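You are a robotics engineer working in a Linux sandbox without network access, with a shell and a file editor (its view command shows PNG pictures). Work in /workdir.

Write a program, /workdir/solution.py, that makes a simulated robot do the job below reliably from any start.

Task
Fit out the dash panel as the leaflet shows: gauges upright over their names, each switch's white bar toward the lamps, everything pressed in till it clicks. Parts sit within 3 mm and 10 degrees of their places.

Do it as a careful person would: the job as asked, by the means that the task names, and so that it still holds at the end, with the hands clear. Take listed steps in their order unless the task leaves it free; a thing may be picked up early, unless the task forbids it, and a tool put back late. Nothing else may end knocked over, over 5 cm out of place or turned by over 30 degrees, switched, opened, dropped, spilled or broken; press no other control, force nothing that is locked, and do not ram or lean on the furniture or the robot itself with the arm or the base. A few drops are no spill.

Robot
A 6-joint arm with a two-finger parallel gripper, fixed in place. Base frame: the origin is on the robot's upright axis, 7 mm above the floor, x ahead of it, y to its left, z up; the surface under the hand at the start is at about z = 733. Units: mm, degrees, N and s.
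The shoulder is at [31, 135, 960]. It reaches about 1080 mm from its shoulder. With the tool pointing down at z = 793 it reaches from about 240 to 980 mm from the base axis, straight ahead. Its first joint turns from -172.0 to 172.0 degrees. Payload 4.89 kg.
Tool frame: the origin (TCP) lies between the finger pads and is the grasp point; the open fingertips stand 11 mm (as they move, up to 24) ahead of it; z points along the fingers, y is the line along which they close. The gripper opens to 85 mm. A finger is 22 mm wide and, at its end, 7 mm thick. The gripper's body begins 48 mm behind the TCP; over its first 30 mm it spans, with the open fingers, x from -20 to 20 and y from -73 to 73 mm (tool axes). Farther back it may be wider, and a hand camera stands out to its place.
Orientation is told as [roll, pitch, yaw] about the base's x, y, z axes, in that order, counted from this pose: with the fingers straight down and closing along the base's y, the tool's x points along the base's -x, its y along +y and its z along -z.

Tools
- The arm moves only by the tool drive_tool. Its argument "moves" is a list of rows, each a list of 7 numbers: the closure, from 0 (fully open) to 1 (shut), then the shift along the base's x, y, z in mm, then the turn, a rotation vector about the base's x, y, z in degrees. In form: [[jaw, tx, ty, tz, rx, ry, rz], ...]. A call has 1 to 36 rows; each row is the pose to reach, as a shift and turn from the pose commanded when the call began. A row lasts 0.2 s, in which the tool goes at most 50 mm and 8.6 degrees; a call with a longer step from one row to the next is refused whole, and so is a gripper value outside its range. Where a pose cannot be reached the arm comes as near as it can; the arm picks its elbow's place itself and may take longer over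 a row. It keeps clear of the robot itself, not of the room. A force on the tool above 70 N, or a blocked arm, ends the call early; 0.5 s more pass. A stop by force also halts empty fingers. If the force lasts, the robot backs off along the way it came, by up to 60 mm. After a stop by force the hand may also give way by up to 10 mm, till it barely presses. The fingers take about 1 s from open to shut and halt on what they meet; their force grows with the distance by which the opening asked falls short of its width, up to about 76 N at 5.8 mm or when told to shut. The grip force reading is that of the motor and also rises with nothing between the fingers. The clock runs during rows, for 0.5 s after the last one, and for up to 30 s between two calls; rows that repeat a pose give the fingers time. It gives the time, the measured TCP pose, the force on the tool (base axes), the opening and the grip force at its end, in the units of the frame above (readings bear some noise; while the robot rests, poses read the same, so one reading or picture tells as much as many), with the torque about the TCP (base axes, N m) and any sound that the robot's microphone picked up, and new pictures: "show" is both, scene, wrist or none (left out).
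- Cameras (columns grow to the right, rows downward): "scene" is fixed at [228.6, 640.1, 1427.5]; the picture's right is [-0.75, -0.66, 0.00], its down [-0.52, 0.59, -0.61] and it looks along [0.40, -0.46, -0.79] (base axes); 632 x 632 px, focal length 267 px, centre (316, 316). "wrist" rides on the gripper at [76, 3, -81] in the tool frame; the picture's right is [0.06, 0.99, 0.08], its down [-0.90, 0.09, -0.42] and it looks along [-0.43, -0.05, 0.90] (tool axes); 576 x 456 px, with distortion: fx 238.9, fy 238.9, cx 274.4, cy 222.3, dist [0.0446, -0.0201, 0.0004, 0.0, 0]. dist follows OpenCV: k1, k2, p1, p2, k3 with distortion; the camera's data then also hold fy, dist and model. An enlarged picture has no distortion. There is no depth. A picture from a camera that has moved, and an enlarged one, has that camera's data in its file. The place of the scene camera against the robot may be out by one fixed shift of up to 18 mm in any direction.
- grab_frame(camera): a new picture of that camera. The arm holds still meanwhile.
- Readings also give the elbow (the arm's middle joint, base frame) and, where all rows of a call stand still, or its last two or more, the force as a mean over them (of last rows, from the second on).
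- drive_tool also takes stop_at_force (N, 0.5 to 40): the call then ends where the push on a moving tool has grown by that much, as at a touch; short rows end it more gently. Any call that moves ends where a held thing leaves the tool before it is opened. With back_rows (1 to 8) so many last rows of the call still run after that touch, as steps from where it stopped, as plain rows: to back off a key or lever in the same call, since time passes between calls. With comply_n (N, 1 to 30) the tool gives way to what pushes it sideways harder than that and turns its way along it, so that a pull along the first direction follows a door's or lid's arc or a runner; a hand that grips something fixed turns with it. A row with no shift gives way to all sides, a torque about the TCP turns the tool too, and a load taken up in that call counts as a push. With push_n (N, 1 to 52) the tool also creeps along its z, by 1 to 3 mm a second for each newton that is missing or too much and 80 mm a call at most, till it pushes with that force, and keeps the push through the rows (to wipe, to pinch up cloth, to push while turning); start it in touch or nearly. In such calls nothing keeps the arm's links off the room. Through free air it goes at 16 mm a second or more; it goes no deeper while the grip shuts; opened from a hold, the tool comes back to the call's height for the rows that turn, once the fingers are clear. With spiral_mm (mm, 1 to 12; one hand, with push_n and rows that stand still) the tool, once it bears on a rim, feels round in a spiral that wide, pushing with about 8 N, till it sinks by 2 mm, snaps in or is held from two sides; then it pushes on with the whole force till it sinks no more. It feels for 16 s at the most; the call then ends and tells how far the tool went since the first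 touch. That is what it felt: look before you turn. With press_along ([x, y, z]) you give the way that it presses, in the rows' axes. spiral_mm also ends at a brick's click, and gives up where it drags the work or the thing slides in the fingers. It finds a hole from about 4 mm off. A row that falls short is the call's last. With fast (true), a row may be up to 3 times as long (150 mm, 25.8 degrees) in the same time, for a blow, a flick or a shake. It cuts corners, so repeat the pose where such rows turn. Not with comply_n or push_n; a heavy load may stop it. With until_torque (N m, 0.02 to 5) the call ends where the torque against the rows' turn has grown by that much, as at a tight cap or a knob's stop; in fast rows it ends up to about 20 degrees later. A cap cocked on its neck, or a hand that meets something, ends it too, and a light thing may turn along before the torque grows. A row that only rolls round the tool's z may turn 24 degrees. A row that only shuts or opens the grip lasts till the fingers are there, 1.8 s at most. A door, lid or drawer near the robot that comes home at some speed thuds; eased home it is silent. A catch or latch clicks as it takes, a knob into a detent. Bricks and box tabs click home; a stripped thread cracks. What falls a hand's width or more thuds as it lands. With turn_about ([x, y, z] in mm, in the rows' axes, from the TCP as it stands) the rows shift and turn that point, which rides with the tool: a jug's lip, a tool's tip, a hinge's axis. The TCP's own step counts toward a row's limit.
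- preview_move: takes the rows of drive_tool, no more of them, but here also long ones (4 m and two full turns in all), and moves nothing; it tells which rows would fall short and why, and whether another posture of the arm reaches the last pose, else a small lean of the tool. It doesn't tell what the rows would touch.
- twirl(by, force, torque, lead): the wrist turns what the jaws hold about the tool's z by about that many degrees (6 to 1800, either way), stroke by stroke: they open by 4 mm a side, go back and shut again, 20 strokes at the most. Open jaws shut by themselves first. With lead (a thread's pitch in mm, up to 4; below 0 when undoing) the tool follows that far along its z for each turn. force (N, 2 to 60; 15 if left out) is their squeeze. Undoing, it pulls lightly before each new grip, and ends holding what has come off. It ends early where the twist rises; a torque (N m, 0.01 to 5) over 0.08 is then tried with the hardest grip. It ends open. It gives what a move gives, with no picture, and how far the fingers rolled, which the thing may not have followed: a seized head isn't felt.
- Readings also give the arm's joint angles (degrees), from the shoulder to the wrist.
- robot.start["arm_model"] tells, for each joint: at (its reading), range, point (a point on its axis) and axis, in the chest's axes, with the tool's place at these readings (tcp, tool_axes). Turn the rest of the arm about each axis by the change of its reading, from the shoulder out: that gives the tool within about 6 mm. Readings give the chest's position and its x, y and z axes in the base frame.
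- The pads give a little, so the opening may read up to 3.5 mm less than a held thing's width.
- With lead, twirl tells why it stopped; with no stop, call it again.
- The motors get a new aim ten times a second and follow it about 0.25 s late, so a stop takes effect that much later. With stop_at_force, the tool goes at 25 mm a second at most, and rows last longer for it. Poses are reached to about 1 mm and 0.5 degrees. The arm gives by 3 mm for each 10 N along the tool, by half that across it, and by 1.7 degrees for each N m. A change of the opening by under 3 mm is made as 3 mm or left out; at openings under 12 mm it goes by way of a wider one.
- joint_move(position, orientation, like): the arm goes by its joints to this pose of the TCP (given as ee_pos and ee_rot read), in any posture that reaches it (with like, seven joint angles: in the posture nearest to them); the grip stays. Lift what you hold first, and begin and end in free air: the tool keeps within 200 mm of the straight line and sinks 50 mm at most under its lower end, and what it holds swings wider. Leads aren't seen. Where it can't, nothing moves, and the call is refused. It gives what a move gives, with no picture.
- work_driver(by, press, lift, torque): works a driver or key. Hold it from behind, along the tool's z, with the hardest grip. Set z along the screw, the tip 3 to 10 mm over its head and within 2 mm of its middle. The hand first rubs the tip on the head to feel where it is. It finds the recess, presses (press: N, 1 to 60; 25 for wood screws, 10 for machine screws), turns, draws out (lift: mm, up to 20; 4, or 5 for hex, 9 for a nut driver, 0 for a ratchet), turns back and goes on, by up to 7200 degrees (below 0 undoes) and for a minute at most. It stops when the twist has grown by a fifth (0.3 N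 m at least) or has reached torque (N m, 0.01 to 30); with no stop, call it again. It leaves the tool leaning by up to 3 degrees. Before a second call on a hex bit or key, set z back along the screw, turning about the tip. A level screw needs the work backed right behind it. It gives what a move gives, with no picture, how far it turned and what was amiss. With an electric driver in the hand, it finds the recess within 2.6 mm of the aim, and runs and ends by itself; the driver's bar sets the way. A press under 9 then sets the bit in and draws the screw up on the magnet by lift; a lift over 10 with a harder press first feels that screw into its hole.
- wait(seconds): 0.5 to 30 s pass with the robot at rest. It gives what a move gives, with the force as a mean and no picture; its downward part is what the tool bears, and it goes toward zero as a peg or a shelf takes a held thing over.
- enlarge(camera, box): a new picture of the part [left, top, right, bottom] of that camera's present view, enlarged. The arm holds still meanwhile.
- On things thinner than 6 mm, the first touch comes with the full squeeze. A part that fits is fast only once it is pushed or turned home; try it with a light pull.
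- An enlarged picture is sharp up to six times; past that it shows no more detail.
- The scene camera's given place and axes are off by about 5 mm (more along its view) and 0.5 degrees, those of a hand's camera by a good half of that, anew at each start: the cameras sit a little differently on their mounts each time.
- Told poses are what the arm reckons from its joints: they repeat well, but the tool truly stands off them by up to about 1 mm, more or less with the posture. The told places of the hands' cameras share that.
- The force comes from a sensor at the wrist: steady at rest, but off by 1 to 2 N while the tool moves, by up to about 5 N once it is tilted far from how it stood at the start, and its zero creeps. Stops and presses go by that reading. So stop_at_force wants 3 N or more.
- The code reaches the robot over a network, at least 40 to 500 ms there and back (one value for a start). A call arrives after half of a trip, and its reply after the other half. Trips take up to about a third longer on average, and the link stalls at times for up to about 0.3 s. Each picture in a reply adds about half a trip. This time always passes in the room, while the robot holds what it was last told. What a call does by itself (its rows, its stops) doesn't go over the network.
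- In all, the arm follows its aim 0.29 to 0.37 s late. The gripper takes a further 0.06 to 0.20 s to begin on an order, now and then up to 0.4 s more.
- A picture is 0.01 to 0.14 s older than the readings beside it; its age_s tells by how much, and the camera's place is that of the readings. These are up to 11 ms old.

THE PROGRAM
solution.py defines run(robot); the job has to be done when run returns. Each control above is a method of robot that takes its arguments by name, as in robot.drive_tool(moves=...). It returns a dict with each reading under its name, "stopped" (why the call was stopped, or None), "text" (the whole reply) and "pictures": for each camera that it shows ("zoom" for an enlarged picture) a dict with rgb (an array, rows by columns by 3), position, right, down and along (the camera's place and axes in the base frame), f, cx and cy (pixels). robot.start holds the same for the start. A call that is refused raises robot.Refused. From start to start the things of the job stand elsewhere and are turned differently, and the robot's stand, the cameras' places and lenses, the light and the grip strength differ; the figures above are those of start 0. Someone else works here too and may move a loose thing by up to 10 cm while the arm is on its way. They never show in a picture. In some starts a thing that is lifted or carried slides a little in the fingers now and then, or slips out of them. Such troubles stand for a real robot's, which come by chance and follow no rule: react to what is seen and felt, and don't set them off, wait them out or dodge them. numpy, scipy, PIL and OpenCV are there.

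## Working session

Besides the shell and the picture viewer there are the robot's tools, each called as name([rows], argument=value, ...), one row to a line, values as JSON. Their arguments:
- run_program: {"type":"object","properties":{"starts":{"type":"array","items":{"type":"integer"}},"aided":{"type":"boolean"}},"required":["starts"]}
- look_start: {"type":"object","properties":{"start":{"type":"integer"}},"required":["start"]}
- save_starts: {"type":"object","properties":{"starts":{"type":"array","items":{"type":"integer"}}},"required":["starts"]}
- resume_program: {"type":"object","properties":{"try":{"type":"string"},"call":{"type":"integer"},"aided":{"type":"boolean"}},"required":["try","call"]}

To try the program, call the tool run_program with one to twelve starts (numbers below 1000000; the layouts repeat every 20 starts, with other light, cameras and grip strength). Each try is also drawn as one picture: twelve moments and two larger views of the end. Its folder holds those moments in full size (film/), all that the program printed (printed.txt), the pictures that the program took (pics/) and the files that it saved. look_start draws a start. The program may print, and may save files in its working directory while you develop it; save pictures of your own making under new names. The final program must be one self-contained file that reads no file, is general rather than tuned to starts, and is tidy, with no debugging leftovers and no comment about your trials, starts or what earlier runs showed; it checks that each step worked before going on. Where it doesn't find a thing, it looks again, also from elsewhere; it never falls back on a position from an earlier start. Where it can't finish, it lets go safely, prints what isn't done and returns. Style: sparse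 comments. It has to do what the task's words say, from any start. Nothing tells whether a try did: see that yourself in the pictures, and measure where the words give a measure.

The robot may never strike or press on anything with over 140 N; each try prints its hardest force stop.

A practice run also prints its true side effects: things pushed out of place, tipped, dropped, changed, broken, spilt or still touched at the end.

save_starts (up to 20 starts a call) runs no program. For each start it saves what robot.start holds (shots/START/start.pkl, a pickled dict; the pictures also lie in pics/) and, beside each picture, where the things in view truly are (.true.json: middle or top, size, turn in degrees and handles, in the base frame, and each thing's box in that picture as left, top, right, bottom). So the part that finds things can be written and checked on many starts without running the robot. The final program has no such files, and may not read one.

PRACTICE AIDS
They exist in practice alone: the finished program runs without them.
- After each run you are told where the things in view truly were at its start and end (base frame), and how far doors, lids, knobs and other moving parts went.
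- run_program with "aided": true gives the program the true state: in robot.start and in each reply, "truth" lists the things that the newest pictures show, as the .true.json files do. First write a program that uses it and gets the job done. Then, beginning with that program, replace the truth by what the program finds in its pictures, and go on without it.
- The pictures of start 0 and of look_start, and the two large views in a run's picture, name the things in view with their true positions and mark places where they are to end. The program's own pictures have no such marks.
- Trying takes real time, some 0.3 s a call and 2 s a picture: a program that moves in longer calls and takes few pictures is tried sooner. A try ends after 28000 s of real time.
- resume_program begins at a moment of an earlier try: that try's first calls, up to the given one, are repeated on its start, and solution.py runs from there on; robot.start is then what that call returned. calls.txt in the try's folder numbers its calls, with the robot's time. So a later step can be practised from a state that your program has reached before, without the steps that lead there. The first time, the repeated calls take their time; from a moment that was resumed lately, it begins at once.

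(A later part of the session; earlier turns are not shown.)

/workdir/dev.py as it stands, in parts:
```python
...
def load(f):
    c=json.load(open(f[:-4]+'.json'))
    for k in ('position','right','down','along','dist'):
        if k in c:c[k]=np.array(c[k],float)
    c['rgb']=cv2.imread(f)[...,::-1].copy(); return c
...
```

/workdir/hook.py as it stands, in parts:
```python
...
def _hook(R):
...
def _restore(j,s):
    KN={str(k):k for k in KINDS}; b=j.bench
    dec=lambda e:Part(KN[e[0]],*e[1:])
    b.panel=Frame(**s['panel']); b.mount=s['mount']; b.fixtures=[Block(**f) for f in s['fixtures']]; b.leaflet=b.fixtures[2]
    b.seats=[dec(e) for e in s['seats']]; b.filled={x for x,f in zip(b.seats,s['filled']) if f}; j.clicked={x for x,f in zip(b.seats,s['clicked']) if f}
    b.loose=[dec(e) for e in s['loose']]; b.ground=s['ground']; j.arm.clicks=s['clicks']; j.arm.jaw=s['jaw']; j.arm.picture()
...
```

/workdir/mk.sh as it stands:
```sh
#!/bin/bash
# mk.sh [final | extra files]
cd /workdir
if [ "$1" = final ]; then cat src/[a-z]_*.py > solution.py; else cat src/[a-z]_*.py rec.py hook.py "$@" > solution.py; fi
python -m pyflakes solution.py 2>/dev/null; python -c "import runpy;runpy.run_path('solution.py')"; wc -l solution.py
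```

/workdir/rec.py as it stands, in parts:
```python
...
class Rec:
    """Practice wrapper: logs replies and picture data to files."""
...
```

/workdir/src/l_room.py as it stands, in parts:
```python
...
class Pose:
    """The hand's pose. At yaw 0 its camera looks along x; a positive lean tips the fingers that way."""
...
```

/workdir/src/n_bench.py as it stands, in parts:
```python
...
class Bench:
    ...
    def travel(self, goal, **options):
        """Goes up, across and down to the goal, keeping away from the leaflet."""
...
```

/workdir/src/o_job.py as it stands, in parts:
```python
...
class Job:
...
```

```bash
cd /workdir && cat src/a_geom.py src/b_panel.py src/c_parts.py
```

```text
"""Fits out the dash panel: gauges and lamps first, then switches and knobs."""
import itertools
from dataclasses import dataclass, replace
from functools import cache, cached_property

import cv2
import numpy as np
from scipy import ndimage
from scipy.optimize import least_squares, linear_sum_assignment
from scipy.spatial import ConvexHull
from scipy.spatial.transform import Rotation

UP = np.array([0.0, 0.0, 1.0])


# ---------------------------------------------------------------- geometry

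def rot_z(deg):
    c, s = np.cos(np.radians(deg)), np.sin(np.radians(deg))
    return np.array([[c, -s, 0], [s, c, 0], [0, 0, 1]])


def rot_y(deg):
    c, s = np.cos(np.radians(deg)), np.sin(np.radians(deg))
    return np.array([[c, 0, s], [0, 1, 0], [-s, 0, c]])


def wrap(deg):
    return (deg + 180.0) % 360.0 - 180.0


def heading(v):
    return float(np.degrees(np.arctan2(v[1], v[0])))


def direction(deg):
    return rot_z(deg)[:, 0]


def unit(v):
    return v / np.maximum(np.linalg.norm(v, axis=-1, keepdims=True), 1e-9)


def ramp(x, zero, one):
    return np.clip((x - zero) / (one - zero), 0, 1)


def at_height(p, z):
    return np.array([p[0], p[1], z], float)


def flat_dist(a, b):
    return float(np.hypot(a[0] - b[0], a[1] - b[1]))


def tip_reach(gap):
    """How far the fingertips stand ahead of the TCP: they swing on links as they close."""
    return float(np.sqrt(57.5 ** 2 - (gap / 2 - 5.6) ** 2)) - 33.2


def circle(x, y, radius, count):
    """Points on a circle and their outward normals."""
    a = np.linspace(0, 2 * np.pi, count, endpoint=False)
    normals = np.stack([np.cos(a), np.sin(a), 0 * a], 1)
    return normals * radius + [x, y, 0], normals


def rectangle(x, y, width, depth, step, corner):
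    """Points on the straight parts of a rectangle and their outward normals."""
    points, normals = [], []
    for n in np.array([[1, 0, 0], [-1, 0, 0], [0, 1, 0], [0, -1, 0]], float):
        out, half = (width / 2, depth / 2) if n[0] else (depth / 2, width / 2)
        half -= corner
        for t in np.linspace(-half, half, int(2 * half / step) + 1):
            points.append(n * out + np.cross(UP, n) * t + [x, y, 0])
            normals.append(n)
    return np.array(points), np.array(normals)


@dataclass
class Frame:
    """A level frame with a scale: the place of the panel or of a part."""
    origin: np.ndarray
    yaw: float
    scale: float = 1.0

    def to_base(self, local):
        return np.asarray(local, float) * self.scale @ rot_z(self.yaw).T + self.origin

    def to_local(self, points):
        return (np.asarray(points, float) - self.origin) @ rot_z(self.yaw) / self.scale

    def grid(self, width, depth, step):
        u = np.arange(-(width // (2 * step)), width // (2 * step) + 1) * step
        v = np.arange(-(depth // (2 * step)), depth // (2 * step) + 1) * step
        uu, vv = np.meshgrid(u, v)
        return self.to_base(np.dstack([uu, vv, 0 * uu]))


class View:
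    """A picture of the hand's camera. mount corrects the camera's place on the hand."""

    def __init__(self, picture, mount=np.zeros(6)):
        self.picture = picture
        self.rgb = np.asarray(picture["rgb"])
        self.focal = np.array([picture["f"], picture.get("fy", picture["f"])], float)
        self.centre = np.array([picture["cx"], picture["cy"]], float) - 0.5
        self.dist = np.array(picture.get("dist", np.zeros(5)), float)
        u, _, vt = np.linalg.svd(np.array([picture[k] for k in ("right", "down", "along")], float).T)
        self.position = np.array(picture["position"], float) + picture["hand"][1] @ mount[:3]
        self.axes = u @ vt @ Rotation.from_rotvec(mount[3:], degrees=True).as_matrix()

    @cached_property
    def image(self):
        return cv2.GaussianBlur(self.rgb.astype(np.float32), (0, 0), 0.5)

    @cached_property
    def paleness(self):
        return float(np.percentile(self.rgb[::4, ::4].min(-1), 65))

    def project(self, points):
        p = (np.asarray(points, float) - self.position) @ self.axes
        depth = np.maximum(p[..., 2], 1e-3)
        x, y = p[..., 0] / depth, p[..., 1] / depth
        k1, k2, p1, p2, k3 = self.dist
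        r2 = x * x + y * y
        gain = 1 + r2 * (k1 + r2 * (k2 + r2 * k3))
        xy = np.stack([x * gain + 2 * p1 * x * y + p2 * (r2 + 2 * x * x),
                       y * gain + 2 * p2 * x * y + p1 * (r2 + 2 * y * y)], -1)
        return np.where(np.asarray(r2 < 2.2)[..., None], xy * self.focal + self.centre, -1e3)

    def rays(self, pixels):
        """Directions of pixels in the camera's own axes."""
        xy = ((np.asarray(pixels, float) - self.centre) / self.focal).reshape(-1, 1, 2)
        xy = cv2.undistortPoints(xy, np.eye(3), self.dist).reshape(-1, 2)
        return np.column_stack([xy, np.ones(len(xy))])

    def meet_level(self, rays, z):
        d = rays @ self.axes.T
        return self.position + d * ((z - self.position[2]) / d[:, 2])[:, None]

    def cast(self, points, z):
        """Where the lines of sight through the points meet a level."""
        ray = points - self.position
        return self.position + ray * (z - self.position[2]) / ray[..., 2:]

    def sees(self, points):
        """Whether points lie inside the picture and not behind the gripper."""
        px = self.project(points)
        seen = ((px > 1) & (px < np.array(self.rgb.shape[1::-1]) - 2)).all(-1)
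        tcp, axes, gap = self.picture["hand"]
        eye = (self.position - tcp) @ axes
        ray = (np.asarray(points, float) - tcp) @ axes - eye
        tip = tip_reach(gap) + 3
        for x, inner, outer, end in ((12, 2, 16, tip), (-12, 2, 16, tip), (20, 14, 35, -27)):
            share = (x - eye[0]) / np.minimum(ray[..., 0], -1e-6)
            y, z = np.abs(eye[1] + share * ray[..., 1]), eye[2] + share * ray[..., 2]
            finger = (y > gap / 2 - inner) & (y < gap / 2 + outer) & (z < end)
            seen &= ~((finger | (z < -35)) & (share < 1))
        return seen

    def sample(self, points):
        """Colours at a two-dimensional array of points."""
        px = self.project(points).astype(np.float32)
        return cv2.remap(self.image, px[..., 0], px[..., 1], cv2.INTER_LINEAR,
                         borderMode=cv2.BORDER_REPLICATE)

    def pixel_size(self, point):
        return float((point - self.position) @ self.axes[:, 2] / self.focal[0])

    def profiles(self, points, normals, tangents, offsets):
        """Colours along each normal, averaged a little sideways."""
        lines = points[:, None] + normals[:, None] * offsets[:, None]
        side = tangents[:, None] * 0.7
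        return np.mean([self.sample(lines + k * side) for k in (-1, 0, 1)], 0)


def strongest(strength, offsets):
    """Offset and height of the inner peak of each row; the height is 0 where there is none."""
    inner = strength[:, 1:-1]
    peaks = np.where((inner >= strength[:, :-2]) & (inner > strength[:, 2:]), inner, 0)
    rows, k = np.arange(len(strength)), peaks.argmax(1) + 1
    a, b, c = (strength[rows, k + i] for i in (-1, 0, 1))
    fine = np.clip(0.5 * (a - c) / np.minimum(a - 2 * b + c, -1e-9), -0.5, 0.5)
    return offsets[k] + fine * (offsets[1] - offsets[0]), peaks.max(1)


def edge_field(image, floor):
    """Edge directions of a colour image as doubled angles, of length near 1 on clear edges."""
    level = cv2.GaussianBlur(np.log(image + 15), (0, 0), 0.7)
    gx, gy = cv2.Sobel(level, -1, 1, 0) / 8, cv2.Sobel(level, -1, 0, 1) / 8
    xx, yy, xy = (gx * gx).sum(2), (gy * gy).sum(2), (gx * gy).sum(2)
    return np.dstack([xx - yy, 2 * xy]) / (xx + yy + floor ** 2)[..., None]


def slide_mean(image, cells, weights=1.0):
    """For each cell of the image, the weighted mean over a pattern of cells round it."""
    half = int(np.abs(cells[:, :2]).max()) + 2
    kernel = np.zeros((2 * half + 1, 2 * half + 1), np.float32)
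    cols, rows = (np.round(cells[:, :2]).astype(int) + half).T
    np.add.at(kernel, (rows, cols), weights / len(cells))
    return cv2.filter2D(image, -1, kernel, borderType=cv2.BORDER_CONSTANT)


def edge_match(field, cells, normals):
    """How well an outline, given in cells, fits the edges at each cell."""
    nx, ny = normals[:, 0], normals[:, 1]
    return slide_mean(field[..., 0], cells, nx * nx - ny * ny) + slide_mean(field[..., 1], cells, 2 * nx * ny)


# ---------------------------------------------------------------- the panel

# Nominal sizes in mm. Panel frame: x to the reader's right, y toward the gauges, z = 0 on its face.
PANEL_SIZE = (340.0, 200.0)
PANEL_HEIGHT = 66.0
GAUGE_SEATS = [(78.0 * i, 50.0) for i in (-1.5, -0.5, 0.5, 1.5)]
LAMP_SEATS = [(56.0 * i, -19.0) for i in (-1.5, -0.5, 0.5, 1.5)]
SWITCH_SEATS = [(46.0 * i, -67.0) for i in (-2, -1, 0, 1, 2)]
KNOB_SEATS = [(-142.0, -60.0), (142.0, -60.0)]
SEATS = GAUGE_SEATS + LAMP_SEATS + SWITCH_SEATS + KNOB_SEATS
GAUGE_HOLE, LAMP_HOLE, SWITCH_HOLE = 52.4, 16.0, (19.4, 28.4)
SPINDLE_HEIGHT = 16.0
ROUGH_FACE_Z = 803.0


def panel_edges():
    """Points on the edges of the panel's face, with normals that point away from the wood."""
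    holes = [circle(*s, GAUGE_HOLE / 2, 40) for s in GAUGE_SEATS]
    holes += [circle(*s, LAMP_HOLE / 2, 16) for s in LAMP_SEATS]
    holes += [rectangle(*s, *SWITCH_HOLE, 3.0, 2.5) for s in SWITCH_SEATS]
    points, normals = rectangle(0, 0, *PANEL_SIZE, 6.0, 18.0)
    return (np.vstack([p for p, _ in holes] + [points]),
            np.vstack([-n for _, n in holes] + [normals]))


def spot_panel(view):
    """The best rough place of the panel in one picture, and its score."""
    step = 2.5
    ahead = view.meet_level(view.rays([view.centre * [1, 0.8]]), ROUGH_FACE_Z)[0]
    grid = Frame(ahead, 0.0).grid(1100, 1100, step)
    field = edge_field(view.sample(grid), 0.04) * view.sees(grid)[..., None]
    field = cv2.GaussianBlur(field, (0, 0), 0.7)
    points, normals = panel_edges()

    def match(yaw, scale):
        turn = rot_z(yaw).T
        score = edge_match(field, points @ turn * scale / step, normals @ turn)
        cell = np.unravel_index(score.argmax(), score.shape)
        return float(score[cell]), Frame(grid[cell], yaw, scale)

    facing = heading(ahead) - 90
    tries = [match(facing + a, s) for a in range(-75, 76, 3) for s in (0.92, 0.98, 1.04, 1.1)]
    best = [frame for _, frame in sorted(tries, key=lambda t: -t[0])[:3]]
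    return max((match(f.yaw + a, f.scale + s) for f in best for a in (-1, 0, 1) for s in (-0.02, 0, 0.02)),
               key=lambda t: t[0])


def find_panel_edges(view, panel, reach):
    """Indices of the edge points found within reach, and the rays on which they are seen."""
    points, normals = panel_edges()
    points, normals = panel.to_base(points), normals @ rot_z(panel.yaw).T
    offsets = np.arange(-reach - 1, reach + 1.01, 0.25)
    colours = view.profiles(points, normals, np.cross(UP, normals), offsets)
    slope = ndimage.gaussian_filter1d(colours, 2.0, axis=1, order=1, mode="nearest") * 4
    shift, height = strongest(np.linalg.norm(slope, axis=2)[:, 3:-3], offsets[3:-3])
    sight = view.position - points
    wall = (sight * normals).sum(1) / sight[:, 2]
    # A wall that shows as a thin strip blurs into the edge above it.
    usable = ((wall < 0) | (wall > 0.12 * (reach + 2))) & (height > 3) & view.sees(points)
    index = np.flatnonzero(usable)
    found = points + normals * shift[:, None]
    return index, view.rays(view.project(found))[index]


def fit_panel(pictures, panel, mount, reaches, free_mount):
    """Fits the panel, and if asked the camera's mount, to the pictures.

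    Also gives the share of the found edge points that agree with the fit.
    """
    points, normals = panel_edges()
    first = np.r_[panel.origin, panel.yaw, panel.scale, mount]
    # With the hand upright, pictures cannot tell the camera's height on it from the panel's.
    slack = np.array([100, 100, 20, 30, 0.3, 4, 4, 0, 0.5, 0.5, 0.5]) * (free_mount | np.isin(range(11), (0, 1, 3, 4)))

    def misfit(change, edges):
        x = first + change * slack
        frame, out = Frame(x[:3], x[3], x[4]), []
        for picture, (index, rays) in zip(pictures, edges):
            local = frame.to_local(View(picture, x[5:]).meet_level(rays, x[2]))
            out.append(((local - points[index]) * normals[index]).sum(1))
        return np.concatenate(out + [0.2 * change])

    x, change = first, np.zeros(11)
    for reach in reaches:
        edges = [find_panel_edges(View(p, x[5:]), Frame(x[:3], x[3], x[4]), reach) for p in pictures]
        fit = least_squares(misfit, change, args=(edges,), loss="cauchy", f_scale=reach / 5, ftol=1e-4)
        x, change = first + fit.x * slack, fit.x
    return Frame(x[:3], x[3], x[4]), x[5:], float(np.mean(np.abs(fit.fun) < 0.5))


# ---------------------------------------------------------------- the parts

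def lathe(*profile):
    """Corners of a round solid, from (radius, height) pairs."""
    return np.vstack([circle(0, 0, r, 28)[0] + UP * z for r, z in profile])


def slab(width, length, low, high, rise=0.0):
    return np.array([(i * width / 2, j * length / 2, z) for i in (-1, 1) for j in (-1, 1)
                     for z in (low, high + rise * (j > 0))])


class Kind:
    """A kind of part at nominal size: convex solids on a foot at the origin, and prints on top.

    Its own y points to the top of a dial or to the bar of a switch. sunk is the depth of the foot
    under the panel's face when fitted, grip is the height of the fingertips over the foot, and
    lies lists the (tilt, spin) in which it can come to rest when it falls over.
    """

    def __init__(self, name, colour, sunk, grip, lies, solids, prints=()):
        self.name, self.colour, self.sunk, self.grip, self.lies = name, colour, sunk, grip, lies
        self.corners = np.vstack([corners for corners, _ in solids])
        self.width, self.length, self.height = np.ptp(self.corners, axis=0)
        self.round = not prints
        self.planes, edges, spots = [], [], []
        spread = np.random.default_rng(0)
        for corners, paint in solids:
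            hull = ConvexHull(corners)
            self.planes.append(np.unique(hull.equations.round(5), axis=0))
            for face, (triangle, normal) in enumerate(zip(corners[hull.simplices], hull.equations[:, :3])):
                area = np.linalg.norm(np.cross(*(triangle[1:] - triangle[0]))) / 2
                count = int(area / (self.width / 7) ** 2 + spread.random()) if paint else 0
                spots += [(p, normal, paint) for p in spread.dirichlet([1, 1, 1], count) @ triangle]
                for k, other in enumerate(hull.neighbors[face]):
                    if other > face and normal @ hull.equations[other, :3] < 0.9999:
                        edges += self.edge(*np.delete(triangle, k, 0), normal, hull.equations[other, :3])
        for border, inside, paint in prints:
            for a, b in zip(border, np.roll(border, 1, 0)):
                edges += self.edge(a, b, UP, UP)
            spots += [(p, UP, paint) for p in inside]
        self.edges = np.array(edges).transpose(1, 0, 2)
        self.spots, self.spot_normals, self.paints = (np.array(column) for column in zip(*spots))

    def __str__(self):
        return f"{self.colour} {self.name}"

    @staticmethod
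    def edge(a, b, normal, other):
        length = np.linalg.norm(b - a)
        count = max(1, round(length / 2.2))
        return [(a + (b - a) * (i + 0.5) / count, (b - a) / length, normal, other) for i in range(count)]

    def hidden(self, points, eye):
        hidden = np.zeros(len(points), bool)
        for planes in self.planes:
            outside = points @ planes[:, :3].T + planes[:, 3] + 0.05
            rate = (eye - points) @ planes[:, :3].T + 1e-9
            enter = np.where(rate < 0, -outside / rate, 0).max(1, initial=0)
            hidden |= enter < np.where(rate > 0, -outside / rate, 1).min(1)
        return hidden

    def outline(self, eye):
        """Points and tangents of the edges that show from the eye."""
        points, tangents, first, second = self.edges
        sight = unit(eye - points)
        a, b, bend = (first * sight).sum(1), (second * sight).sum(1), (first * second).sum(1)
        index = np.flatnonzero((a * b < 0) | ((a > 0.1) & (b > 0.1) & ((bend < 0.6) | (bend > 0.9999))))
        index = index[~self.hidden(points[index], eye)]
        curved = ((bend > 0.6) & (bend < 0.9999))[index, None]
        return points[index], np.where(curved, unit(np.cross((first + second)[index], sight[index])), tangents[index])

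    def surface(self, eye):
        """Points and paints of the surface that shows from the eye."""
        index = np.flatnonzero((unit(eye - self.spots) * self.spot_normals).sum(1) > 0.3)
        index = index[~self.hidden(self.spots[index], eye)]
        return self.spots[index], self.paints[index]


def gauge_kind(colour, can):
    def arc(y, radius, first, last, count):
        return np.array([direction(a) * radius + [0, y, can + 10.5] for a in np.linspace(first, last, count)])

    solids = [(lathe((25.2, 0), (25.2, can)), None), (lathe((29, can), (29, can + 8), (27.2, can + 10.5)), None)]
    dial = arc(0, 25.1, 0, 350, 36), np.vstack([arc(0, r, 170, 370, 12) for r in (20.5, 23)]), "white"
    band = (np.vstack([arc(-5, 13.5, 41, 139, 10), arc(-5, 24.7, 139, 41, 16)]),
            np.vstack([arc(-5, r, 47, 125, 10) for r in (16, 18.5)]), colour)
    return Kind("gauge", colour, can, can + 1.2, [(84, 90), (84, -90), (180, 0)], solids, [dial, band])


def lamp_kind(colour):
    dome = lathe((9.9, 24), (9.9, 31.5), (8.6, 34.2), (5, 36), (1, 36.6))
    return Kind("lamp", colour, 20, 21.5, [(81, 0)],
                [(lathe((7.5, 0), (7.5, 20)), colour), (lathe((10.5, 20), (10.5, 24)), None), (dome, colour)])


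def switch_kind(colour):
    def on_rocker(xs, ys):
        return np.array([(x, y, 30.7 + 0.2 * y) for x, y in zip(xs, ys)])

    solids = [(slab(18, 27, 0, 19), colour), (slab(24, 33.5, 19, 27), colour), (slab(18, 26, 27, 28.1, 5.2), colour)]
    bar = on_rocker((-7, 7, 7, -7), (5, 5, 11, 11)), on_rocker(range(-5, 6), [7, 9] * 6), "white"
    return Kind("switch", colour, 19, 20.5, [(81, 0), (81, 90), (81, 180), (81, -90), (169, 90)], solids, [bar])


GAUGES = [gauge_kind(*sort) for sort in (("yellow", 30), ("red", 34), ("blue", 38), ("green", 42))]
LAMPS = [lamp_kind(colour) for colour in ("orange", "red", "blue", "green")]
SWITCHES = [switch_kind(colour) for colour in ("black", "red")]
KNOB = Kind("knob", "cream", -3, 6, [(60, 0), (90, 0), (180, 0)],
            [(lathe((8.5, 0), (8.5, 7)), "cream"), (lathe((12.4, 7), (12.4, 19)), "cream")])
KINDS = GAUGES + LAMPS + SWITCHES + [KNOB]
# The block that holds the lamps.
RACK_WIDTH, RACK_HEIGHT, RACK_PITCH, LAMP_BURIED = 60.0, 20.0, 50.0, 12.0


@dataclass(eq=False)
class Part:
    """A part, or the place for one. buried is how much of it stands hidden in a hole."""
    kind: Kind
    foot: np.ndarray
    axes: np.ndarray
    scale: float
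    buried: float = 0.0
    score: float = 0.0

    @property
    def yaw(self):
        return heading(self.axes[:, 0])

    @property
    def tilt(self):
        return float(np.degrees(np.arccos(np.clip(self.axes[2, 2], -1, 1))))

    @property
    def middle(self):
        return self.to_base(UP * self.kind.height / 2)

    @property
    def head(self):
        return self.to_base(UP * (self.kind.grip + self.kind.height) / 2)

    @property
    def size(self):
        return max(self.kind.length, self.kind.height) * self.scale

    @property
    def corners(self):
        return self.to_base(self.kind.corners)

    def to_base(self, local):
        return local * self.scale @ self.axes.T + self.foot

    def to_local(self, points):
        return (points - self.foot) @ self.axes / self.scale

    def moved(self, shift=0.0, turn=np.eye(3), about=None):
        about = self.middle if about is None else about
        return replace(self, foot=about + turn @ (self.foot - about) + shift, axes=turn @ self.axes)

    def resting_on(self, z):
        return self.moved(UP * (z - self.corners[:, 2].min()))

    def outline(self, view):
        points, tangents = self.kind.outline(self.to_local(view.position))
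        out = points[:, 2] >= self.buried
        return self.to_base(points[out]), tangents[out] @ self.axes.T

    def surface(self, view):
        points, paints = self.kind.surface(self.to_local(view.position))
        out = points[:, 2] >= self.buried
        return self.to_base(points[out]), paints[out]

    def halo(self, view):
        """Points that show just outside the part."""
        sight = unit(view.position - self.middle)
        ring = unit(np.cross(circle(0, 0, 1, 24)[1], sight))
        return self.middle + ring * (((self.corners - self.middle) @ ring.T).max(0) + 3)[:, None]
```

```bash
cd /workdir && cat src/d_see.py src/e_leaflet.py rec.py lib.py edit.py
```

```text
# ---------------------------------------------------------------- seeing the parts

# Hue, its spread and the least saturation of each paint.
HUES = {"red": (-2, 19, 0.3), "orange": (32, 15, 0.38), "yellow": (47, 18, 0.36),
        "green": (125, 45, 0.15), "blue": (220, 40, 0.25)}


def find_part_edges(view, part, reach):
    """For each edge point in sight: the point, its normal, the offset of the edge seen, and its contrast."""
    points, tangents = part.outline(view)
    seen = view.sees(points)
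    points, tangents = points[seen], tangents[seen]
    if not seen.any():
        return points, tangents, np.zeros(0), np.zeros(0)
    normals = unit(np.cross(tangents, view.position - points))
    step = max(view.pixel_size(part.middle) / 2, 0.12)
    offsets = np.arange(-int(reach / step) - 5, int(reach / step) + 6) * step
    level = np.sqrt(view.profiles(points, normals, tangents, offsets))
    slope = ndimage.gaussian_filter1d(level, 1.6, axis=1, order=1, mode="nearest")
    contrast = 7 * np.linalg.norm(slope, axis=2) / (1 + (offsets / reach) ** 2)
    return points, normals, *strongest(contrast[:, 3:-3], offsets[3:-3])


def fit_part(views, part, reaches, slack, axes=np.eye(3)):
    """Moves the part onto the edges seen. slack limits its shifts (mm) and turns (degrees) along axes."""
    slack = np.r_[slack[:3], np.radians(slack[3:])]
    total = np.zeros(6)
    for reach in reaches:
        found = [find_part_edges(view, part, reach) for view in views]
        points, normals, offset, contrast = (np.concatenate(column) for column in zip(*found))
        effect = np.hstack([normals @ axes, np.cross(points - part.middle, normals) @ axes]) * slack
        change = np.zeros(6)
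        for spread in reach * np.array([1, 0.5, 0.25, 0.25]):
            weight = np.minimum(contrast / 2, 1) / (1 + ((offset - effect @ change) / spread) ** 2)
            weighted = effect.T * weight
            change = np.linalg.solve(weighted @ effect + np.eye(6), weighted @ offset - total)
        total += change
        step = change * slack
        part = part.moved(axes @ step[:3], Rotation.from_rotvec(axes @ step[3:]).as_matrix())
    return part


def paint_map(rgb, paint, usual):
    """How much each colour is that paint, from 0 to 1. usual is the paleness of the background."""
    hue, saturation, value = cv2.split(cv2.cvtColor(rgb, cv2.COLOR_RGB2HSV))
    if paint in HUES:
        middle, spread, least = HUES[paint]
        return ramp(np.abs(wrap(hue - middle)), spread + 4, spread - 4) * ramp(saturation, least, least + 0.12)
    if paint == "black":
        return ramp(saturation, 0.26, 0.14) * ramp(value, 135, 100)
    if paint == "grey":
        return ramp(saturation, 0.6, 0.05)
    return ramp(rgb.min(-1) / usual, 1.0, 1.3) * ramp(saturation, 0.38, 0.24)


def paint_score(shares, spilt):
    """Joins the shares of the part's paints that show in their places, less what spills round it."""
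    return np.maximum((np.prod(np.abs(shares), 0) ** (1 / len(shares)) if shares else 0.8) - spilt * 0.7, 0.1)


def edge_support(view, part):
    """The share of the part's outline on which a close-up shows an edge."""
    _, _, offset, contrast = find_part_edges(view, part, 1.5)
    if len(contrast) <= 0.4 * len(part.outline(view)[0]):
        return 0.0
    return float((ramp(contrast, 0.25, 0.7) * ramp(np.abs(offset), 1.1, 0.5)).mean())


def judge(view, part):
    """How well a close-up bears the part out, from 0 to 1."""
    def share(where, paint):
        return paint_map(view.sample(where[None]), paint, view.paleness).mean()

    points, paints = part.surface(view)
    shares = [share(points[paints == paint], paint) for paint in set(paints)]
    return edge_support(view, part) * float(paint_score(shares, share(part.halo(view), part.kind.colour)))


class Patch:
    """A piece of a picture, redrawn on a level plane."""

    def __init__(self, view, centre, size):
        self.view, self.centre, self.step = view, centre, size / 30
        self.grid = Frame(centre, 0.0).grid(2.6 * size, 2.6 * size, self.step)
        rgb = view.sample(self.grid)
        self.edges = cv2.GaussianBlur(edge_field(rgb, 0.04) * view.sees(self.grid)[..., None], (0, 0), 0.6)
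        self.near = np.linalg.norm(self.grid - centre, axis=2) < 0.6 * size
        self.paint = cache(lambda paint: paint_map(rgb, paint, view.paleness))

    def cells(self, points):
        return (self.view.cast(points, self.centre[2]) - self.centre)[:, :2] / self.step

    def match(self, part):
        """The part, shifted to where it fits best."""
        points, tangents = part.outline(self.view)
        cells = self.cells(points)
        edges = edge_match(self.edges, cells, unit(self.cells(points + tangents) - cells)[:, ::-1] * [1, -1])
        points, paints = part.surface(self.view)
        shares = [slide_mean(self.paint(p), self.cells(points[paints == p])) for p in set(paints)]
        spilt = slide_mean(self.paint(part.kind.colour), self.cells(part.halo(self.view)))
        score = edges * paint_score(shares, spilt) * self.near
        cell = np.unravel_index(score.argmax(), score.shape)
        return replace(part, foot=part.foot + self.grid[cell] - self.centre, score=float(score[cell]))


def match_poses(view, kind, scale, point, level, fallen):
    """Each way in which a part seen at about this point may stand, or lie, on the level."""
    standing = Part(kind, point, np.eye(3), scale, LAMP_BURIED * (kind.name == "lamp" and not fallen))
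    centre = view.cast(point, level + 0.6 * standing.size)
    patch, poses = Patch(view, centre, standing.size), []
    for tilt, spin in [(0, 0)] + kind.lies * fallen:
        alike = tilt == 180 or (kind.round and not tilt)
        for yaw in range(0, 1 if alike else 360, 15):
            part = replace(standing, axes=rot_z(yaw) @ rot_y(tilt) @ rot_z(spin))
            poses.append(patch.match(part.moved(centre - part.middle).resting_on(level)))
    return poses


def crossing(views, points):
    """Where the lines of sight through these points come nearest to each other."""
    sights = [unit(point - view.position) for view, point in zip(views, points)]
    across = [np.eye(3) - np.outer(s, s) for s in sights]
    return np.linalg.solve(sum(across), sum(a @ view.position for a, view in zip(across, views)))


def identify(views, guess, levels):
    """The pose of a part in close-ups from two sides. levels are the (height, buried) where it may stand."""
    level = guess.middle[2] - 0.6 * guess.size
    matches = zip(*[match_poses(view, guess.kind, guess.scale, guess.middle, level, True) for view in views])
    matches = sorted(matches, key=lambda pair: -sum(p.score for p in pair))
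    fits = []
    for rank, pair in enumerate([next(pair for pair in matches if not pair[0].tilt)] + matches[:8]):
        part = pair[0].moved(crossing(views, [p.head for p in pair]) - pair[0].head)
        tips, spins = 10 * (rank > 0), 10 * (not part.kind.round)
        part = fit_part(views, part, (3, 2, 1.2), [9, 9, 9, tips, tips, spins], part.axes)
        height, buried = min(levels, key=lambda level: abs(level[0] - part.corners[:, 2].min()))
        if abs(height - part.corners[:, 2].min()) < 4:
            part = replace(part.resting_on(height), buried=buried * (part.tilt < UPRIGHT))
            part = fit_part(views, part, (1.2, 0.8), [9, 9, 0, 0, 0, 10 * bool(tips or spins)])
        fits.append(replace(part, score=np.mean([judge(view, part) for view in views])))
    upright, best = fits[0], max(fits, key=lambda p: p.score)
    return upright if best.tilt < UPRIGHT or upright.score > 0.88 * best.score else best


def follow_slide(view, part, yaw):
    """The held part as a close-up shows it; it can only have slid along the pads, which face across yaw."""
    axes, rolls = rot_z(yaw), 10 * (part.kind.name == "gauge")
    still = fit_part([view], part, (1.2, 0.8), [0.4, 0.4, 0.4, 0, 0, rolls], axes)
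    support = edge_support(view, still)
    slid = [fit_part([view], part.moved(axes @ [x, 0, z], axes @ rot_y(tip) @ axes.T, part.head),
                     (3, 2, 1.2, 0.8), [2, 0.4, 2, 0, 6, rolls], axes)
            for x, z, tip in ((0, 0, 0), (4, 0, 0), (-4, 0, 0), (0, -5, 0), (0, 0, 12), (0, 0, -12))]
    best = max(slid, key=lambda p: edge_support(view, p))
    return best if edge_support(view, best) > 1.3 * support + 0.05 else replace(part, axes=still.axes)


def paint_peaks(view, grid, allowed, paint):
    """The places on the grid where a paint stands out most."""
    amount = paint_map(view.sample(grid), paint, view.paleness)
    step = np.linalg.norm(grid[0, 1] - grid[0, 0])
    lump = cv2.GaussianBlur(amount, (0, 0), 6 / step) - cv2.GaussianBlur(amount, (0, 0), 20 / step)
    peaks = (lump == ndimage.maximum_filter(lump, int(24 / step))) & (lump > 0.08) & allowed
    return grid[peaks][np.argsort(-lump[peaks])]


# ---------------------------------------------------------------- the leaflet

PLAN_DISCS = np.float32(GAUGE_SEATS + KNOB_SEATS)
# The plan's scale and its place from the middle of the sheet's foot, in widths of the sheet.
PLAN_SCALE, PLAN_MIDDLE = 0.001097, (0.24, 0.163)
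SHEET_SLOPE = np.radians(61)


def on_sheet(plan_points):
    across, up = np.moveaxis(np.asarray(plan_points) * PLAN_SCALE + PLAN_MIDDLE, -1, 0)
    return np.stack([across, up * np.cos(SHEET_SLOPE), up * np.sin(SHEET_SLOPE)], -1)


def disc_patterns(view):
    """The pixels of each set of pale discs that lie like the four dials and the two knobs."""
    value = view.image.max(2)
    pattern = PLAN_DISCS @ [1, -1j]
    pattern = (pattern - pattern[0]) / (pattern[3] - pattern[0])
    for level in range(80, 200, 12):
        blobs, _ = cv2.findContours((value > level).astype(np.uint8), cv2.RETR_LIST, cv2.CHAIN_APPROX_NONE)
        moments = [cv2.moments(cv2.convexHull(blob)) for blob in blobs if cv2.contourArea(blob, True) < -10]
        centres = np.array([(m["m10"] + 1j * m["m01"]) / m["m00"] for m in moments])
        radii = np.sqrt([m["m00"] / np.pi for m in moments])
        for a, b in itertools.permutations(np.flatnonzero(radii > 4), 2):
            span = centres[b] - centres[a]
            if 6.5 * max(radii[[a, b]]) < abs(span) < 14 * min(radii[[a, b]]):
                misses = np.abs(centres[a] + span * pattern[:, None] - centres)
                if misses.min(1).max() < 0.17 * abs(span):
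                    found = centres[misses.argmin(1)]
                    yield np.column_stack([found.real, found.imag])


def find_sheet(view, panel, table):
    """The frame of the leaflet: at the middle of its foot, and scaled by its width."""
    def sheet(x):
        return Frame(at_height(x, table), x[2], x[3])

    def misfit(x, pixels):
        return (view.project(sheet(x).to_base(on_sheet(PLAN_DISCS))) - pixels).ravel()

    guess = np.r_[panel.to_base([0, 170, 0])[:2], panel.yaw, 420]
    fits = [least_squares(misfit, guess, args=(pixels,)) for pixels in disc_patterns(view)]
    fits = [fit for fit in fits if np.abs(fit.fun).max() < 1.5 and 300 < fit.x[3] < 560]
    return sheet(min(fits, key=lambda fit: fit.cost).x) if fits else None


def read_plan(view, sheet):
    """The kind of part that the plan shows at each seat, or None if its colours are not clear."""
    def colours(places, up):
        points = np.array(places, float)[:, None] + circle(0, up, 3, 12)[0][:, :2]
        return view.sample(sheet.to_base(on_sheet(points))).mean(1)

    def tints(places, up):
        paper = np.median(colours([(x, 110) for x in range(-180, 181, 30)], 0), 0)
        return cv2.cvtColor(colours(places, up)[None] / paper, cv2.COLOR_RGB2HSV)[0, :, :2].T

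    order = []
    for kinds, (hue, saturation) in ((GAUGES, tints(GAUGE_SEATS, 14)), (LAMPS, tints(LAMP_SEATS, 0))):
        cost = np.abs(wrap(hue[:, None] - [HUES[kind.colour][0] for kind in kinds]))
        rows, columns = linear_sum_assignment(cost ** 2)
        if cost[rows, columns].max() > 40 or saturation.min() < 0.15:
            return None
        order += [kinds[i] for i in columns]
    return order + [SWITCHES[int(saturation > 0.3)] for saturation in tints(SWITCH_SEATS, -4)[1]] + [KNOB] * 2


import pickle
np.set_printoptions(precision=2,suppress=True,linewidth=160)
STD=('time','ee_pos','ee_rot','wrist_force','torque','finger_gap','grasp_force','joint','elbow','chest','mean force','stops so far')
class Rec:
    """Practice wrapper: logs replies and picture data to files."""
    def __init__(s,robot):
        s.r=robot; s.start=robot.start; s.Refused=robot.Refused; s.meta=[]; s.last=robot.start; s.tag=''; s.n=0; s.truth=robot.start.get('truth'); s.f=open('log.txt','w')
    def log(s,*a): print(*a,file=s.f,flush=True)
    def __getattr__(s,name):
        def call(**kw):
            import inspect
            who=[f.function for f in inspect.stack(0)[1:6]]
            who='<'.join(w for w in who if w not in('drive','run','<module>','g','_run_code','do','fit'))
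            r=getattr(s.r,name)(**kw); s.n+=1
            if 'ee_pos' in r:
                s.last=r
                s.log('  #',s.n,r['time'],who,r['ee_pos'],r['ee_rot'],'F',r.get('mean force',r['wrist_force']),'g',r['finger_gap'],r['grasp_force'],*['!!'+l for l in r['text'].split('\n') if not l.startswith(STD)])
            for c,p in (r.get('pictures') or {}).items():
                s.truth=r.get('truth')
                L=s.last; hand=(np.array(L['ee_pos']),Rotation.from_euler('xyz',L['ee_rot'],degrees=True).as_matrix()@TOOL_DOWN,L['finger_gap'])
                s.log('  # pic',len(s.meta),who)
                s.meta.append(dict({k:v for k,v in p.items() if k!='rgb'},hand=hand,tag=s.tag,who=who,truth=s.truth,n=s.n,cam=c))
                pickle.dump(s.meta,open('meta.pkl','wb'))
            return r
        return call

import glob as _g
for _f in sorted(_g.glob('/workdir/src/[a-z]_*.py')): exec(compile(open(_f).read(),_f,'exec'))
from dev import load,start,truth,mont
import glob,json,os,time,pickle
np.set_printoptions(precision=2,suppress=True,linewidth=160)
def loadrun(d,tag=None):
    if not os.path.isdir(d): d='runs/'+d
    M=pickle.load(open(d+'/meta.pkl','rb')); F=sorted(glob.glob(d+'/pics/*.png'),key=lambda f:(int(os.path.basename(f).split('_')[0]),f))[2:]
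    assert len(M)==len(F),(len(M),len(F))
    out=[]
    for i,(m,f) in enumerate(zip(M,F)):
        m['i']=i; m['file']=f
        if tag is None or tag in m['tag']+' '+m['who']: m['rgb']=cv2.imread(f)[...,::-1].copy(); out.append(m)
    o,y,s,mount=pickle.load(open(d+'/cal.pkl','rb')) if os.path.exists(d+'/cal.pkl') else (np.zeros(3),0,1,np.zeros(6))
    return out,Frame(o,y,s),mount
COL={'fuel':'yellow','oil':'green','water':'blue','volts':'red'}
KN={str(k):k for k in KINDS}
RUNS=['007_start1','007_start8']+[f'008_start{i}' for i in range(2,8)]
def tparts(T,panel):
    out=[]; S=panel.scale; table=panel.origin[2]-66*S
    for t in T or []:
        w=t['name'].split(); c=COL.get(w[0],w[0])
        k=KN.get(c+' '+w[-1])
        if k:
            z=t['foot_top_z'][0]
            for zz in (table,table+8*S):
                if abs(z-zz)<2.5: z=zz
            p=Part(k,at_height(t['centre'],z),rot_z(t['yaw']),S,12*(z==table+8*S)); p.t=t; out.append(p)
    return out
def overlay(v,parts,centre=None,span=None,size=450,gain=1.0):
    if centre is None: im=v.rgb.copy(); k=1; o=np.zeros(2)
    else:
        k=size/(span/v.pixel_size(centre)); o=size/2-v.project(centre)*k
        im=cv2.warpAffine(v.rgb,np.array([[k,0,o[0]],[0,k,o[1]]]),(size,size),flags=cv2.INTER_CUBIC)
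    im=(im*float(gain)).clip(0,255).astype(np.uint8)
    for p in parts:
        P,_=p.outline(v)
        for q,s in zip(v.project(P)*k+o,v.sees(P)): cv2.circle(im,(int(round(q[0])),int(round(q[1]))),1 if centre is not None else 0,(0,255,255) if s else (255,0,255),-1)
    return im
def sub(f,*pairs):
    s=open(f).read()
    for a,b in zip(pairs[::2],pairs[1::2]):
        assert a in s,a
        s=s.replace(a,b)
    open(f,'w').write(s)
```

```bash
cd /workdir && grep -n "red switch" runs/013_start0/log.txt | cut -c1-160 | head -30; cat runs/013_start0/printed.txt | tail -5
```

```text
32:CAL Frame(origin=array([723.67, 257.63, 797.97]), yaw=np.float64(-85.77057997044328), scale=np.float64(0.9844336869094199)) [ 0.11  2.35  2.21 -0.03 -0.31 -0
405:> find  red switch
408:= look_round  red switch -> [<red switch [ 621.4 -151.7  749.4] y-75 t0 s0.60 | err [ 0.4 -0.7  0.4] y-76 t0>]
412:= identify <red switch [ 621.4 -151.7  749.4] y-75 t0 s0.60 | err [ 0.4 -0.7  0.4] y-76 t0> -> <red switch [ 621.7 -151.2  749.4] y-76 t0 s0.84 | err [ 0.7 
413:= inspect  <red switch [ 621.4 -151.7  749.4] y-75 t0 s0.60 | err [ 0.4 -0.7  0.4] y-76 t0> -> <red switch [ 621.7 -151.2  749.4] y-76 t0 s0.84 | err [ 0.7 
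414:= choose_grip <red switch [ 621.7 -151.2  749.4] y-76 t0 s0.84 | err [ 0.7 -0.2  0.4] y-76 t0> <red switch [657.9 252.8 795.7] y-86 t0 s0.00 | err [ 36.9 40
415:> pick  <red switch [ 621.7 -151.2  749.4] y-76 t0 s0.84 Pose([ 621.7 -151.2  776.4] y-76 l0)
418:= edge_support  <red switch [ 621.4 -151.2  749.4] y-76 t0 s0.84 | err [ 0.4 -0.2  0.4] y-76 t0> -> 0.89
424:= pick  <red switch [ 621.7 -151.2  749.4] y-76 t0 s0.84 | err [ 0.7 -0.2  0.4] y-76 t0> Pose([ 621.7 -151.2  776.4] y-76 l0) -> True
425:> insert  <red switch [657.9 252.8 795.7] y-86 t0 s0.00
429:> find  red switch
432:= look_round  red switch -> []
435:= look_round  red switch -> []
438:= look_round  red switch -> []
441:= look_round  red switch -> []
444:= look_round  red switch -> []
447:= look_round  red switch -> []
450:= look_round  red switch -> []
453:= look_round  red switch -> []
456:= look_round  red switch -> []
644:> find  red switch
647:= look_round  red switch -> []
650:= look_round  red switch -> []
653:= look_round  red switch -> []
656:= look_round  red switch -> []
659:= look_round  red switch -> []
662:= look_round  red switch -> []
665:= look_round  red switch -> []
668:= look_round  red switch -> []
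698:> find  red switch
Not done: the red switch for place 11 is not fitted.
```

View /workdir/runs/013_start0/film.png

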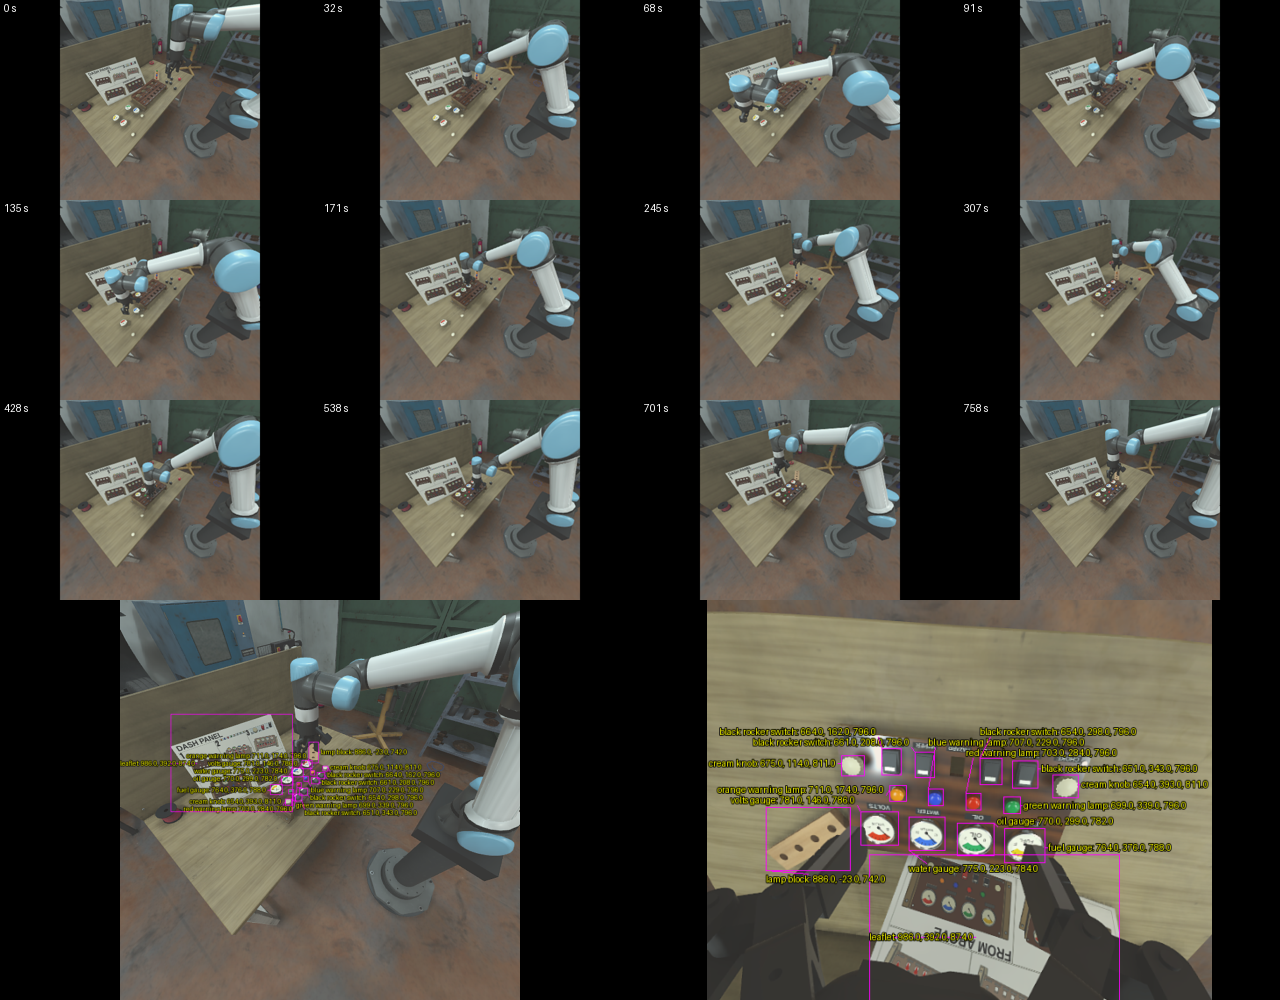

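```bash
cd /workdir && sed -n 413,432p runs/013_start0/log.txt | cut -c1-330; grep -n "" runs/013_start0/calls.txt | sed -n 283,292p | cut -c1-600
```

```text
= inspect  <red switch [ 621.4 -151.7  749.4] y-75 t0 s0.60 | err [ 0.4 -0.7  0.4] y-76 t0> -> <red switch [ 621.7 -151.2  749.4] y-76 t0 s0.84 | err [ 0.7 -0.2  0.4] y-76 t0>
= choose_grip <red switch [ 621.7 -151.2  749.4] y-76 t0 s0.84 | err [ 0.7 -0.2  0.4] y-76 t0> <red switch [657.9 252.8 795.7] y-86 t0 s0.00 | err [ 36.9 403.8  46.7] y-76 t0> -> Pose([ 621.7 -151.2  776.4] y-76 l0)
> pick  <red switch [ 621.7 -151.2  749.4] y-76 t0 s0.84 Pose([ 621.7 -151.2  776.4] y-76 l0)
  # 270 454.1 move<travel<pick [621.8, -151.1, 821.8] [-0.2, 0.1, -76.5] F [0.3, 0.0, 0.1] g 68.4 0.2
  # pic 74 close_up<close_up<pick
= edge_support  <red switch [ 621.4 -151.2  749.4] y-76 t0 s0.84 | err [ 0.4 -0.2  0.4] y-76 t0> -> 0.89
  # 272 455.9 move<pick [621.2, -150.9, 797.6] [0.2, 0.0, -76.0] F [-0.1, -0.2, 0.2] g 46.5 0.1
  # 273 457.6 move<pick [620.8, -151.6, 776.6] [0.2, 0.0, -76.5] F [0.3, 0.0, 0.5] g 46.5 0.1
  # 274 458.6 move<settle<pick [621.6, -150.9, 776.8] [-0.3, -0.2, -76.0] F [0.7, -0.1, 0.3] g 46.5 0.1
  # 275 460.6 set_gap<pick [621.7, -150.8, 776.8] [-0.2, -0.2, -76.0] F [0.62, -0.05, 0.47] g 33.6 76.1
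  # 276 461.7 shift<pick [621.6, -150.7, 792.1] [-0.2, -0.2, -76.0] F [0.3, -0.1, -0.4] g 33.6 76.2
= pick  <red switch [ 621.7 -151.2  749.4] y-76 t0 s0.84 | err [ 0.7 -0.2  0.4] y-76 t0> Pose([ 621.7 -151.2  776.4] y-76 l0) -> True
> insert  <red switch [657.9 252.8 795.7] y-86 t0 s0.00
  # 277 463.4 move<travel<carry<insert [625.7, -111.5, 892.6] [-0.1, -0.4, -77.3] F [0.0, -0.3, 0.1] g 0.0 28.1 !!stopped in row 6: the held thing left the tool; the commanded pose is now the measured one
  # 278 466.4 shift<holding<carry<insert [625.6, -111.0, 922.2] [-0.1, -0.2, -77.2] F [0.04, 0.26, -0.61] g 0.0 55.3 !!heard: thud, thud
STATE 278
> find  red switch
  # 279 469.4 move<travel<find [640.7, -64.0, 897.1] [0.1, -0.4, -10.1] F [0.7, 0.0, -1.0] g 85.2 0.1
  # pic 75 picture<look_round<find
= look_round  red switch -> []
283:283 476.3 s drive_tool
284:284 476.4 s grab_frame
285:285 481.5 s drive_tool
286:286 481.6 s grab_frame
287:287 485.6 s drive_tool
288:288 485.8 s grab_frame
289:289 489.9 s drive_tool
290:290 490.1 s grab_frame
291:291 493.5 s drive_tool
292:292 493.6 s grab_frame
```

```bash
cd /workdir && cat > x1.py <<'EOF'

def run(robot):
    R=Rec(robot); _hook(R); j=Job(R)
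    S=pickle.load(open('/workdir/runs/013_start0/states.pkl','rb')); _restore(j,S[278])
    arm=j.arm; arm.jaw=1.0
    j.bench.travel(Pose(np.array([657.9,252.8,850.]),-86),step=30,show='scene')
    for i in range(10):
        for t in R.truth or []:
            if t['name'].startswith('red rocker'): print(i,R.last['time'],t['centre'],t['tilt'],t['yaw'])
        r=R.grab_frame(camera='scene'); print(r.get('time'),r.get('heard'))
EOF
./mk.sh x1.py
```

```text
1559 solution.py
```

resume_program(try="013_start0", call=276, aided=true)

```text
start 0: the program ran to its end; ended at 466 s after 12 calls; force stops 0; side effects: none; picture: runs/014_start0/film.png
truly, at the start (base frame, mm): fuel gauge middle [731.0, 651.0, 753.0], turned -59.0 degrees; oil gauge middle [730.0, 525.0, 758.0], turned -132.0 degrees; water gauge middle [653.0, 495.0, 756.0], turned -83.0 degrees; volts gauge middle [644.0, 635.0, 755.0], turned -104.0 degrees; green warning lamp middle [934.0, -80.0, 758.0], turned 153.0 degrees; red warning lamp middle [838.0, 33.0, 758.0], turned -36.0 degrees; blue warning lamp middle [870.0, -5.0, 758.0], turned 79.0 degrees; orange warning lamp middle [902.0, -42.0, 758.0], turned -100.0 degrees; black rocker switch middle [708.0, -8.0, 749.0], turned -77.0 degrees; black rocker switch middle [700.0, -93.0, 749.0], turned -96.0 degrees; red rocker switch middle [621.0, -151.0, 749.0], turned -76.0 degrees; black rocker switch middle [658.0, -21.0, 749.0], turned -95.0 degrees; black rocker switch middle [568.0, 19.0, 749.0], turned -64.0 degrees; cream knob middle [590.0, 489.0, 743.0], turned -39.0 degrees; cream knob middle [522.0, 640.0, 743.0], turned -75.0 degrees
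truly, at the end (base frame, mm): fuel gauge middle [764.0, 376.0, 788.0], turned -85.0 degrees; oil gauge middle [770.0, 299.0, 782.0], turned -86.0 degrees; water gauge middle [775.0, 223.0, 784.0], turned -88.0 degrees; volts gauge middle [781.0, 146.0, 786.0], turned -86.0 degrees; green warning lamp middle [699.0, 339.0, 796.0], turned -173.0 degrees; red warning lamp middle [703.0, 284.0, 796.0], turned -24.0 degrees; blue warning lamp middle [707.0, 229.0, 796.0], turned 93.0 degrees; orange warning lamp middle [711.0, 174.0, 796.0], turned -86.0 degrees; black rocker switch middle [708.0, -8.0, 749.0], turned -77.0 degrees; black rocker switch middle [654.0, 298.0, 796.0], turned -86.0 degrees; red rocker switch middle [620.0, -114.0, 744.0], turned -71.0 degrees; black rocker switch middle [658.0, -21.0, 749.0], turned -95.0 degrees; black rocker switch middle [651.0, 343.0, 796.0], turned -86.0 degrees; cream knob middle [590.0, 489.0, 743.0], turned -39.0 degrees; cream knob middle [522.0, 640.0, 743.0], turned -75.0 degrees; lamp block middle [886.0, -23.0, 742.0], turned -49.0 degrees
0 463.7 [620.0, -114.0, 744.0] 82 -71.0
None None
1 463.7 [620.0, -114.0, 744.0] 82 -71.0
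None None
2 463.7 [620.0, -114.0, 744.0] 82 -71.0
None None
3 463.7 [620.0, -114.0, 744.0] 82 -71.0
None None
4 463.7 [620.0, -114.0, 744.0] 82 -71.0
None None
5 463.7 [620.0, -114.0, 744.0] 82 -71.0
None None
6 463.7 [620.0, -114.0, 744.0] 82 -71.0
None None
7 463.7 [620.0, -114.0, 744.0] 82 -71.0
None None
8 463.7 [620.0, -114.0, 744.0] 82 -71.0
None None
9 463.7 [620.0, -114.0, 744.0] 82 -71.0
None None
```

```bash
cd /workdir && cut -c1-300 runs/014_start0/log.txt | head -5; ls runs/013_start0/film runs/013_start0/pics | head -30; grep -l "left the tool" runs/*/log.txt; grep -h -A2 "left the tool" runs/00*/log.txt | cut -c1-260
```

```text
  # pic 0 picture<_restore
  # 2 463.7 move<travel [625.8, -112.0, 892.2] [-0.3, -0.1, -77.3] F [0.7, -0.5, -0.5] g 0.0 28.1 !!stopped in row 6: the held thing left the tool; the commanded pose is now the measured one
  # pic 1 move<travel
  # pic 2 _run_module_as_main
  # pic 3 _run_module_as_main
runs/013_start0/film:
00_0s.png
01_32s.png
02_68s.png
03_91s.png
04_135s.png
05_171s.png
06_245s.png
07_307s.png
08_428s.png
09_538s.png
10_701s.png
11_758s.png

runs/013_start0/pics:
000_scene.json
000_scene.png
000_wrist.json
000_wrist.png
002_wrist.json
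002_wrist.png
005_wrist.json
005_wrist.png
008_wrist.json
008_wrist.png
010_wrist.json
010_wrist.png
013_wrist.json
013_wrist.png
015_wrist.json
runs/008_start3/log.txt
runs/008_start5/log.txt
runs/013_start0/log.txt
runs/014_start0/log.txt
  # 95 178.6 move<travel [819.4, 323.6, 910.3] [0.4, -21.9, 20.1] F [0.3, 0.2, 0.1] g 0.0 24.9 !!heard: thud !!stopped in row 8: the held thing left the tool; the commanded pose is now the measured one
LOST [819.4 323.6 910.3] [-213.12   54.6   107.42]
  # 96 179.8 move<_run_code [819.2, 323.6, 959.8] [-0.1, -22.0, 20.3] F [0.3, -0.5, -0.3] g 58.1 0.1
--
  # 161 264.4 move<travel [763.0, -48.2, 896.4] [-0.2, 0.0, -12.7] F [0.5, 0.4, -0.1] g 0.0 38.1 !!stopped in row 7: the held thing left the tool; the commanded pose is now the measured one
LOST [763.  -48.2 896.4] [207.11  25.21  99.61]
  # 162 265.6 move<_run_code [762.9, -48.1, 946.8] [-0.1, -0.1, -12.7] F [0.6, 0.8, -0.7] g 61.9 0.1
```

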